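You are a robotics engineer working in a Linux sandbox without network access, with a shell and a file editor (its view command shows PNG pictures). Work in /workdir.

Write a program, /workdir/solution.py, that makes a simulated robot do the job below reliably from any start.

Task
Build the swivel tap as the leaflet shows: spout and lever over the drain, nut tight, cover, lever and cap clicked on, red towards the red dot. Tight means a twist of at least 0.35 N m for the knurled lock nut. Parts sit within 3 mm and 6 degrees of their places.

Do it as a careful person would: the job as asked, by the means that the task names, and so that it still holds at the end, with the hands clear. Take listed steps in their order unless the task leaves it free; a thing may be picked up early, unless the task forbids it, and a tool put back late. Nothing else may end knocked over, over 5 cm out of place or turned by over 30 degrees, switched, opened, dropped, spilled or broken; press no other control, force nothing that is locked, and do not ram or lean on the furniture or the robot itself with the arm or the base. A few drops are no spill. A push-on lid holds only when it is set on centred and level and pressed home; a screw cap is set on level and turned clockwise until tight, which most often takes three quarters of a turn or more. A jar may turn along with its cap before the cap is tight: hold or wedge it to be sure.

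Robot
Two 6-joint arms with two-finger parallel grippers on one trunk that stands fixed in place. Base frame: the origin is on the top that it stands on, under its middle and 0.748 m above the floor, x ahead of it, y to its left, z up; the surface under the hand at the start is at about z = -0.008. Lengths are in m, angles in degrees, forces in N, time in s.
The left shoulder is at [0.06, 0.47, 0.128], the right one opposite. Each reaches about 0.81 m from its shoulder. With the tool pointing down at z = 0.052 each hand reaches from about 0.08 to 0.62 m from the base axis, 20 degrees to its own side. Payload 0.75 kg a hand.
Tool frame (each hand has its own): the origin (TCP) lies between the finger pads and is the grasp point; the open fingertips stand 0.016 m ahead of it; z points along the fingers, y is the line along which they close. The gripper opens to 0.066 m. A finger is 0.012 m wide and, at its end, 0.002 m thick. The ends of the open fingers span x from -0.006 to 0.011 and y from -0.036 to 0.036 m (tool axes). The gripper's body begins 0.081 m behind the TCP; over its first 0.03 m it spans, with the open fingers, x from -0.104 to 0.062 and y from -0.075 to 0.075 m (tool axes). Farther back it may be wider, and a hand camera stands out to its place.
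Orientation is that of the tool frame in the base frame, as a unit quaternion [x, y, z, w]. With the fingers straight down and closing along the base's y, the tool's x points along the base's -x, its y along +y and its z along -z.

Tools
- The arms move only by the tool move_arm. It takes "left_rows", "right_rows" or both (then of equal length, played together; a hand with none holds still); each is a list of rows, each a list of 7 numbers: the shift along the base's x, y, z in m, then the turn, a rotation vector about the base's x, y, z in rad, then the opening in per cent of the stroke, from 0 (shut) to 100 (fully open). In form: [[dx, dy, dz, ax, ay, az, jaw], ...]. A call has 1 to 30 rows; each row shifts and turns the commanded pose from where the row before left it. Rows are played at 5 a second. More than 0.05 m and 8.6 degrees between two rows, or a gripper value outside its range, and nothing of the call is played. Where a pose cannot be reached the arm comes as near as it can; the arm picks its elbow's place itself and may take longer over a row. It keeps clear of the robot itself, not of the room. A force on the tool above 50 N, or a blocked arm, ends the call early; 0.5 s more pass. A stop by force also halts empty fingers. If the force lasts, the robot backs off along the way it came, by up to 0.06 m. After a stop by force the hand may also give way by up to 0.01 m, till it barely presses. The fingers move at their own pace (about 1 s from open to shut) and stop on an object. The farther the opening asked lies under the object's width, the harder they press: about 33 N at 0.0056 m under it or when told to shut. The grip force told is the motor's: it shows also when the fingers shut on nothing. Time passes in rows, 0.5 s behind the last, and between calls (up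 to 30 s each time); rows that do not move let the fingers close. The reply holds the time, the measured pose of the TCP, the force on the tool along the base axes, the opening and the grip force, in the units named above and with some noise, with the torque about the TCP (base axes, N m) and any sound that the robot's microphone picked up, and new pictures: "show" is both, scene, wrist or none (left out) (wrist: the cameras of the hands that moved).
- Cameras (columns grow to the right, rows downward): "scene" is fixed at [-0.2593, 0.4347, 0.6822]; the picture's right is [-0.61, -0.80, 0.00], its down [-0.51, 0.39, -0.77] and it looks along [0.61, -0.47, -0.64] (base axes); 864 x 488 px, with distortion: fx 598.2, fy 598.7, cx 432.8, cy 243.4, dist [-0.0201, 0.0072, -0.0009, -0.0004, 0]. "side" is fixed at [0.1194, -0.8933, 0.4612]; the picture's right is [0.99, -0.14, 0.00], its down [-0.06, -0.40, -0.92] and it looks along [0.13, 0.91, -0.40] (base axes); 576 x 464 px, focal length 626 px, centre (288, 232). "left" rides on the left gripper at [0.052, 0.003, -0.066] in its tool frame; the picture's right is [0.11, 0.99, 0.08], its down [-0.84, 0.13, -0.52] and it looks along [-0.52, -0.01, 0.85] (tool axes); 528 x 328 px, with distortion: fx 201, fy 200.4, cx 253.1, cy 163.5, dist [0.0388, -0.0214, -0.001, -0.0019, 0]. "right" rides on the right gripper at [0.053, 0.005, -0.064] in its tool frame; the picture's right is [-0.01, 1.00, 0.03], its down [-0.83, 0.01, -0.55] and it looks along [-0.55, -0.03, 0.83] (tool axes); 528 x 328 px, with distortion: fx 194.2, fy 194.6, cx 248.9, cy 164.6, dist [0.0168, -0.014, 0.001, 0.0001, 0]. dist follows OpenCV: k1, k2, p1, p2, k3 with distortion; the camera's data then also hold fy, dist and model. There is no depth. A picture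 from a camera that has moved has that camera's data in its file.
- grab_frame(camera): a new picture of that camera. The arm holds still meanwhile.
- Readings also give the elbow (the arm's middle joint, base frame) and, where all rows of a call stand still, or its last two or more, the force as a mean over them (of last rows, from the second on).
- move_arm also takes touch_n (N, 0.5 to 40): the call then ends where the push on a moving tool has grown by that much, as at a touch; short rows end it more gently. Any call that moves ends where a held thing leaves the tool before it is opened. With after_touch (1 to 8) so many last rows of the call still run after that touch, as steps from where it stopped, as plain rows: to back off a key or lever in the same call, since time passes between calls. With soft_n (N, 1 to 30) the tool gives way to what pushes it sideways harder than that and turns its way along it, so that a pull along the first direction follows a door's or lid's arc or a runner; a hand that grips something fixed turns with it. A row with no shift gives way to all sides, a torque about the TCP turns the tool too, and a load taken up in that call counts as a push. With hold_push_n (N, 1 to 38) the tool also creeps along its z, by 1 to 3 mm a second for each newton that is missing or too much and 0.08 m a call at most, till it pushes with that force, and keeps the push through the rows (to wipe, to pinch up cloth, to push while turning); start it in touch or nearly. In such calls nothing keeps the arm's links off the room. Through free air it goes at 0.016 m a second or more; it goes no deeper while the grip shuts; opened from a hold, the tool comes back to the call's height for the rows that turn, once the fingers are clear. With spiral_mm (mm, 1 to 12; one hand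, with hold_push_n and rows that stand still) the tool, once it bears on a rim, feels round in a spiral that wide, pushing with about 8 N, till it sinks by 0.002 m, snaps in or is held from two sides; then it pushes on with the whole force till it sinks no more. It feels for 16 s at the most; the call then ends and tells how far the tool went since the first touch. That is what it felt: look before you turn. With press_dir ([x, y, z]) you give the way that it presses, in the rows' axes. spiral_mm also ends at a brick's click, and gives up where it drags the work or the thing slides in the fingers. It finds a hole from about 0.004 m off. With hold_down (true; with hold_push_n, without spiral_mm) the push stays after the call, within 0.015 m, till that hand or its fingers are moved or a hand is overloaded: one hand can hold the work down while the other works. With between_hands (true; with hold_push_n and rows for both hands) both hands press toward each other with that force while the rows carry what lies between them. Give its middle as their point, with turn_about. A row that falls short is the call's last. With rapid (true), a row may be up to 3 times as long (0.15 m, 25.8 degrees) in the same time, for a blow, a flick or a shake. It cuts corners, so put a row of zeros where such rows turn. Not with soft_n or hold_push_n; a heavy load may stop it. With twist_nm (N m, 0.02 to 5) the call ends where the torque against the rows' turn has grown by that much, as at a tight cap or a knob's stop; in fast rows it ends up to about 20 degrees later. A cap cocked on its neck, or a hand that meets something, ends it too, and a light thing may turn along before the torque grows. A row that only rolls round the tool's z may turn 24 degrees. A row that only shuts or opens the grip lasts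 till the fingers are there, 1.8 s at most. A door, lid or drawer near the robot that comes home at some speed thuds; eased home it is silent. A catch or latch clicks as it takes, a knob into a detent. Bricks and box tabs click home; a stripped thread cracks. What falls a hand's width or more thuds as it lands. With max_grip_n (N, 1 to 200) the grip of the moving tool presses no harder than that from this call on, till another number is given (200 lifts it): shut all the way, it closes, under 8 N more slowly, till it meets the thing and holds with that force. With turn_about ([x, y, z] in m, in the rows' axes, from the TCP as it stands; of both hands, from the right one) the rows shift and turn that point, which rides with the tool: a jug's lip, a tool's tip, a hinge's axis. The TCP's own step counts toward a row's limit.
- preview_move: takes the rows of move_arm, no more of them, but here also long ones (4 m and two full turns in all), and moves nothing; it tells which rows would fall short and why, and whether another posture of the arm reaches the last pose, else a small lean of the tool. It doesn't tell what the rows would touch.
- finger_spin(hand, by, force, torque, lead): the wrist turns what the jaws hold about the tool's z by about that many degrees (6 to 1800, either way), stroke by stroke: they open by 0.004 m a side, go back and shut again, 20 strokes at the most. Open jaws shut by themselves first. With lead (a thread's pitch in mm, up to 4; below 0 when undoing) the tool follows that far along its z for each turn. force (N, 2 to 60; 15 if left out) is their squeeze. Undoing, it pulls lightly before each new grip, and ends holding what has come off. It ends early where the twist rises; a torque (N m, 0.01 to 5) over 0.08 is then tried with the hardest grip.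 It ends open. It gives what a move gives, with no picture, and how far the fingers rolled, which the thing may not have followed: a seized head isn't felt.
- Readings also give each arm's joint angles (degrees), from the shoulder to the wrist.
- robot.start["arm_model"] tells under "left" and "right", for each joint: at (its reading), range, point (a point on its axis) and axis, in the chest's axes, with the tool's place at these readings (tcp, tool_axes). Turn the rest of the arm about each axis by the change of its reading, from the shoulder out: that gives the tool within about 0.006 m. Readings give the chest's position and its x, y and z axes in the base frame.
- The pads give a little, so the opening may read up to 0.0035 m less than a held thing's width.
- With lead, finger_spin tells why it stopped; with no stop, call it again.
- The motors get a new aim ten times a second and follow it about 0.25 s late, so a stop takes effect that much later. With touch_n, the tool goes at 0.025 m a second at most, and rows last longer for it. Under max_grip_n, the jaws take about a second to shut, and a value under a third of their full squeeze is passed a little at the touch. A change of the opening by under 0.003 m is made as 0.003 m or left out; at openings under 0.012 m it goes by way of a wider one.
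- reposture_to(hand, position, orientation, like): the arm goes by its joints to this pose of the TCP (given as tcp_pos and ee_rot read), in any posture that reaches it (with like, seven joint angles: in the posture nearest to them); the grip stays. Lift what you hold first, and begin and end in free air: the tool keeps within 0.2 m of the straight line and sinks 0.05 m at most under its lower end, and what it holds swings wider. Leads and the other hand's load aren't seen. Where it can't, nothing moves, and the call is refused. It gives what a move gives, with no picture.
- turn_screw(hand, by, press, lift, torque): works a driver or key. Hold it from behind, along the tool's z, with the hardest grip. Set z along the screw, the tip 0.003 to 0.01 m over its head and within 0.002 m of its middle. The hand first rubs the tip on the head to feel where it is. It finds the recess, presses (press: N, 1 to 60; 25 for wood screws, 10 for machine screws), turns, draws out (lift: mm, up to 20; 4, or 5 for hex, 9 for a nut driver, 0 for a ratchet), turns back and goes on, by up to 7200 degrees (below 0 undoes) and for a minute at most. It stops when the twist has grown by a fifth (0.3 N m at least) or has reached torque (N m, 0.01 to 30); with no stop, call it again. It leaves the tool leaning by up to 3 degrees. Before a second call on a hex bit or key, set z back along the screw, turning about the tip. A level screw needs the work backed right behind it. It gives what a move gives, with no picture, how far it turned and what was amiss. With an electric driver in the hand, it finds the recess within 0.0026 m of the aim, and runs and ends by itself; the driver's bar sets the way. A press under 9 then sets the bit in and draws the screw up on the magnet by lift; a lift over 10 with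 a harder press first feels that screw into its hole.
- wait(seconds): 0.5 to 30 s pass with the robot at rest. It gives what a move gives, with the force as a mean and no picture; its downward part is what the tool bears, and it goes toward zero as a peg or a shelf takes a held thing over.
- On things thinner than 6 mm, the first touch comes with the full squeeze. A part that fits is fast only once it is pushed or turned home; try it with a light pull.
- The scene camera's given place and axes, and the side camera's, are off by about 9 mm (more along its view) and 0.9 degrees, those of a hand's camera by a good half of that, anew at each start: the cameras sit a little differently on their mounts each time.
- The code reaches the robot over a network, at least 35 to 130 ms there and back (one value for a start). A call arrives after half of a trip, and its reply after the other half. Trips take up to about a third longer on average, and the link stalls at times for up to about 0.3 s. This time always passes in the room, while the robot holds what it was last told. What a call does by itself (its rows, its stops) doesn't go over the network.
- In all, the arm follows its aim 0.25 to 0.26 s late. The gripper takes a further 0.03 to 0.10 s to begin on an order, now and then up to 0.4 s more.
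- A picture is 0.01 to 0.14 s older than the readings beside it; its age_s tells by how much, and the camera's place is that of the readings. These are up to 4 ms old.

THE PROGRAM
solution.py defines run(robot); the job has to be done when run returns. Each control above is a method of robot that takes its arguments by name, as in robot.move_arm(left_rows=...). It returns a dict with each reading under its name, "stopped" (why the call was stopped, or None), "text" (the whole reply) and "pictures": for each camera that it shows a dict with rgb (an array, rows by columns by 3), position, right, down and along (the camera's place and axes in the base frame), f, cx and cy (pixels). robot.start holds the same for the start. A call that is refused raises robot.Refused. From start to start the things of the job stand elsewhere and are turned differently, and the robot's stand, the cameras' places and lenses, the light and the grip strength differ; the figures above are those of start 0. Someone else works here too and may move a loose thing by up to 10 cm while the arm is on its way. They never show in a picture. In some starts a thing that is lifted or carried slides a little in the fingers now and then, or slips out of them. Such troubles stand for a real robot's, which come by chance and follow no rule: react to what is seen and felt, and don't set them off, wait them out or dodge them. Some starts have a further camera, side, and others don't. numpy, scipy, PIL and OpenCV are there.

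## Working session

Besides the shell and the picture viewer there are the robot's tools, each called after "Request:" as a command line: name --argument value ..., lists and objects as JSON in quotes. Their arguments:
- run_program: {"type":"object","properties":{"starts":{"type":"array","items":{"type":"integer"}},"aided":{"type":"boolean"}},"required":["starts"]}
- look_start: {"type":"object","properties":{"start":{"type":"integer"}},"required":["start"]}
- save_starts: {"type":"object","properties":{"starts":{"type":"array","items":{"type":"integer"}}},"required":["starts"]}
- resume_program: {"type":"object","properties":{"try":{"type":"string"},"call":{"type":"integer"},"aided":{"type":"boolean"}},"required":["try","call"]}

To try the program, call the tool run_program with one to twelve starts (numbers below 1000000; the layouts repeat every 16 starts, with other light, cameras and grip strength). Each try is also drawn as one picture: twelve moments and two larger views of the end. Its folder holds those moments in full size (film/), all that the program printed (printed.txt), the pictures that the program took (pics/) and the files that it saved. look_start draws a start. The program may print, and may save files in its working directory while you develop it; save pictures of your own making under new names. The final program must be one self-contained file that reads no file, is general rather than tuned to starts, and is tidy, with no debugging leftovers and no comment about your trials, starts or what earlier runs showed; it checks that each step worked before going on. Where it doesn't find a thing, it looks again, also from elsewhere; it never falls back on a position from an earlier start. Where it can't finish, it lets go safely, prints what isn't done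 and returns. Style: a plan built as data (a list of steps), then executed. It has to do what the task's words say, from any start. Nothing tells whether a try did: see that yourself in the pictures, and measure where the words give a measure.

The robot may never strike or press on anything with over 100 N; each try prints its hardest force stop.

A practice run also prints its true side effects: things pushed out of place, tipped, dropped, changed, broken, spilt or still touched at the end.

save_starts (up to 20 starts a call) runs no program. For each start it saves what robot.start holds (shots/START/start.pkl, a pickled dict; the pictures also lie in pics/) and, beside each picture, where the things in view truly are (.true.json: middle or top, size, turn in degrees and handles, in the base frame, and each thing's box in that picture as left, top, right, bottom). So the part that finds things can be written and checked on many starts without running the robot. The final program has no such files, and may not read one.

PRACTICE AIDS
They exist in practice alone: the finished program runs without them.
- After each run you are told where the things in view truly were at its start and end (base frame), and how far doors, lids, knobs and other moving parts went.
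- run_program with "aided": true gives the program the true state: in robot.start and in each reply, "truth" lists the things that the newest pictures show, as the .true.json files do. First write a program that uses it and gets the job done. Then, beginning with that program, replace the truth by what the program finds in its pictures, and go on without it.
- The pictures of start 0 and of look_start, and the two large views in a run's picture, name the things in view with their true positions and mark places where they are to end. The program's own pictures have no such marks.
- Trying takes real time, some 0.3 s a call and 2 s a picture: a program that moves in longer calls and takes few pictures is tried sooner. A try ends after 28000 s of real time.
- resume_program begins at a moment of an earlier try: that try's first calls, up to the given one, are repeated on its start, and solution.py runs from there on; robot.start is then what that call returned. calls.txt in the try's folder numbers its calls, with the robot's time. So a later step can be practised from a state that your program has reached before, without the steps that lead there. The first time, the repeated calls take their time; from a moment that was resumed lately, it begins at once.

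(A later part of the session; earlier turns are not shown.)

View /workdir/pics/final_check.png

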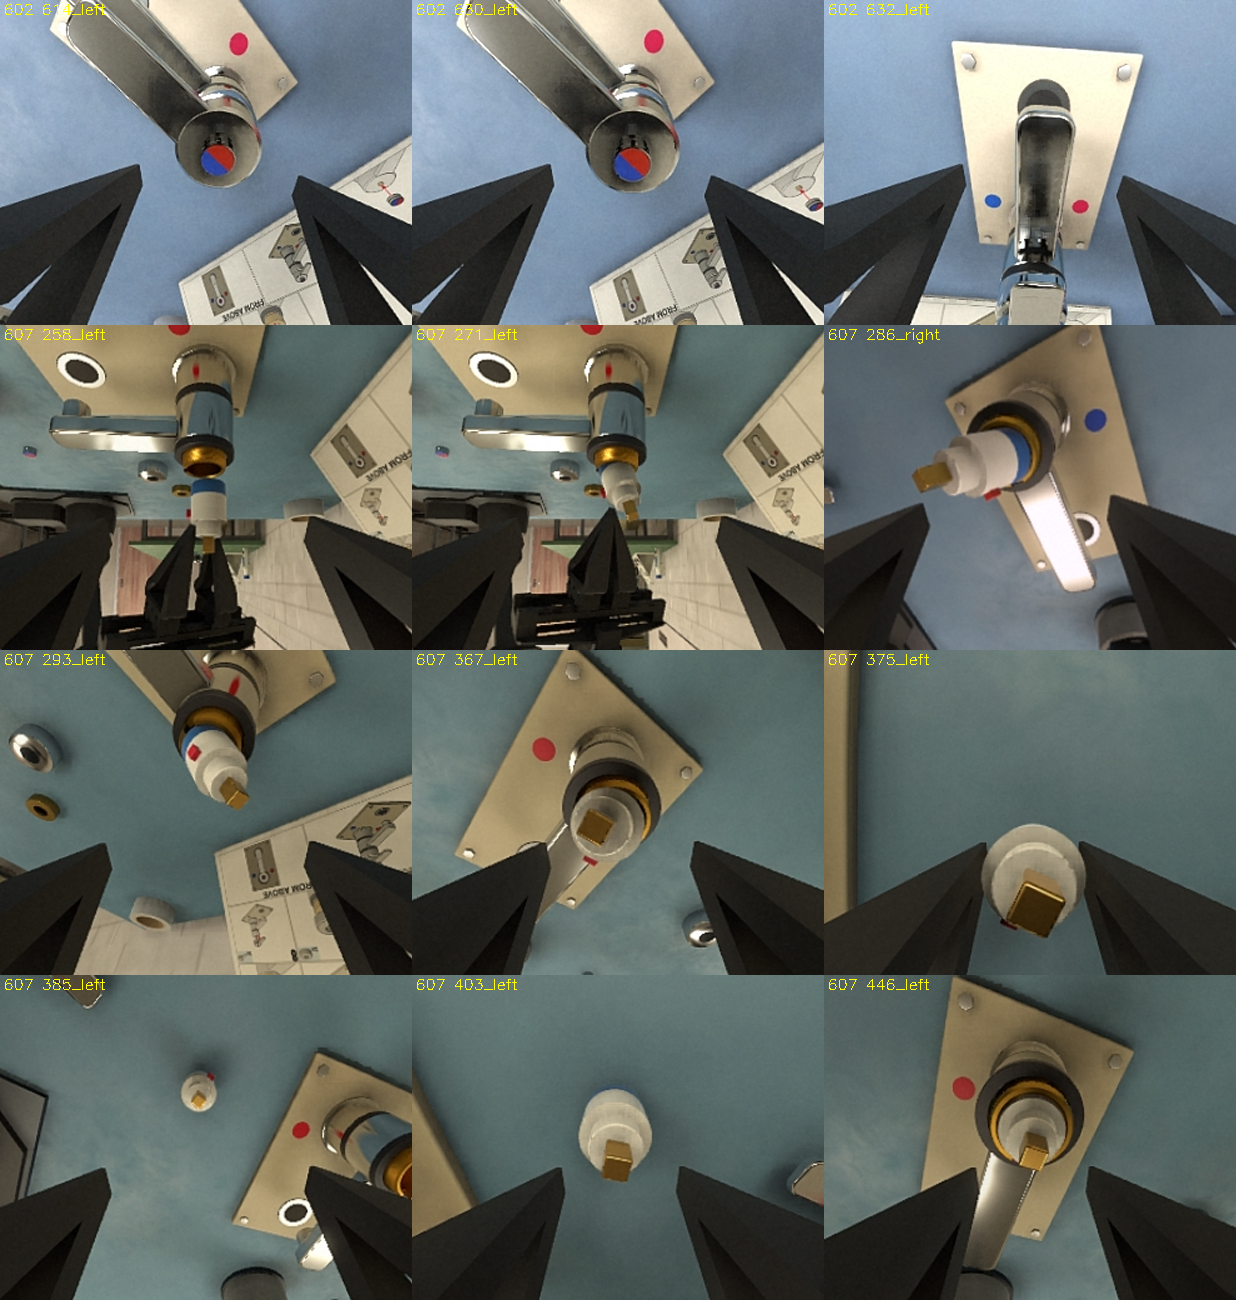

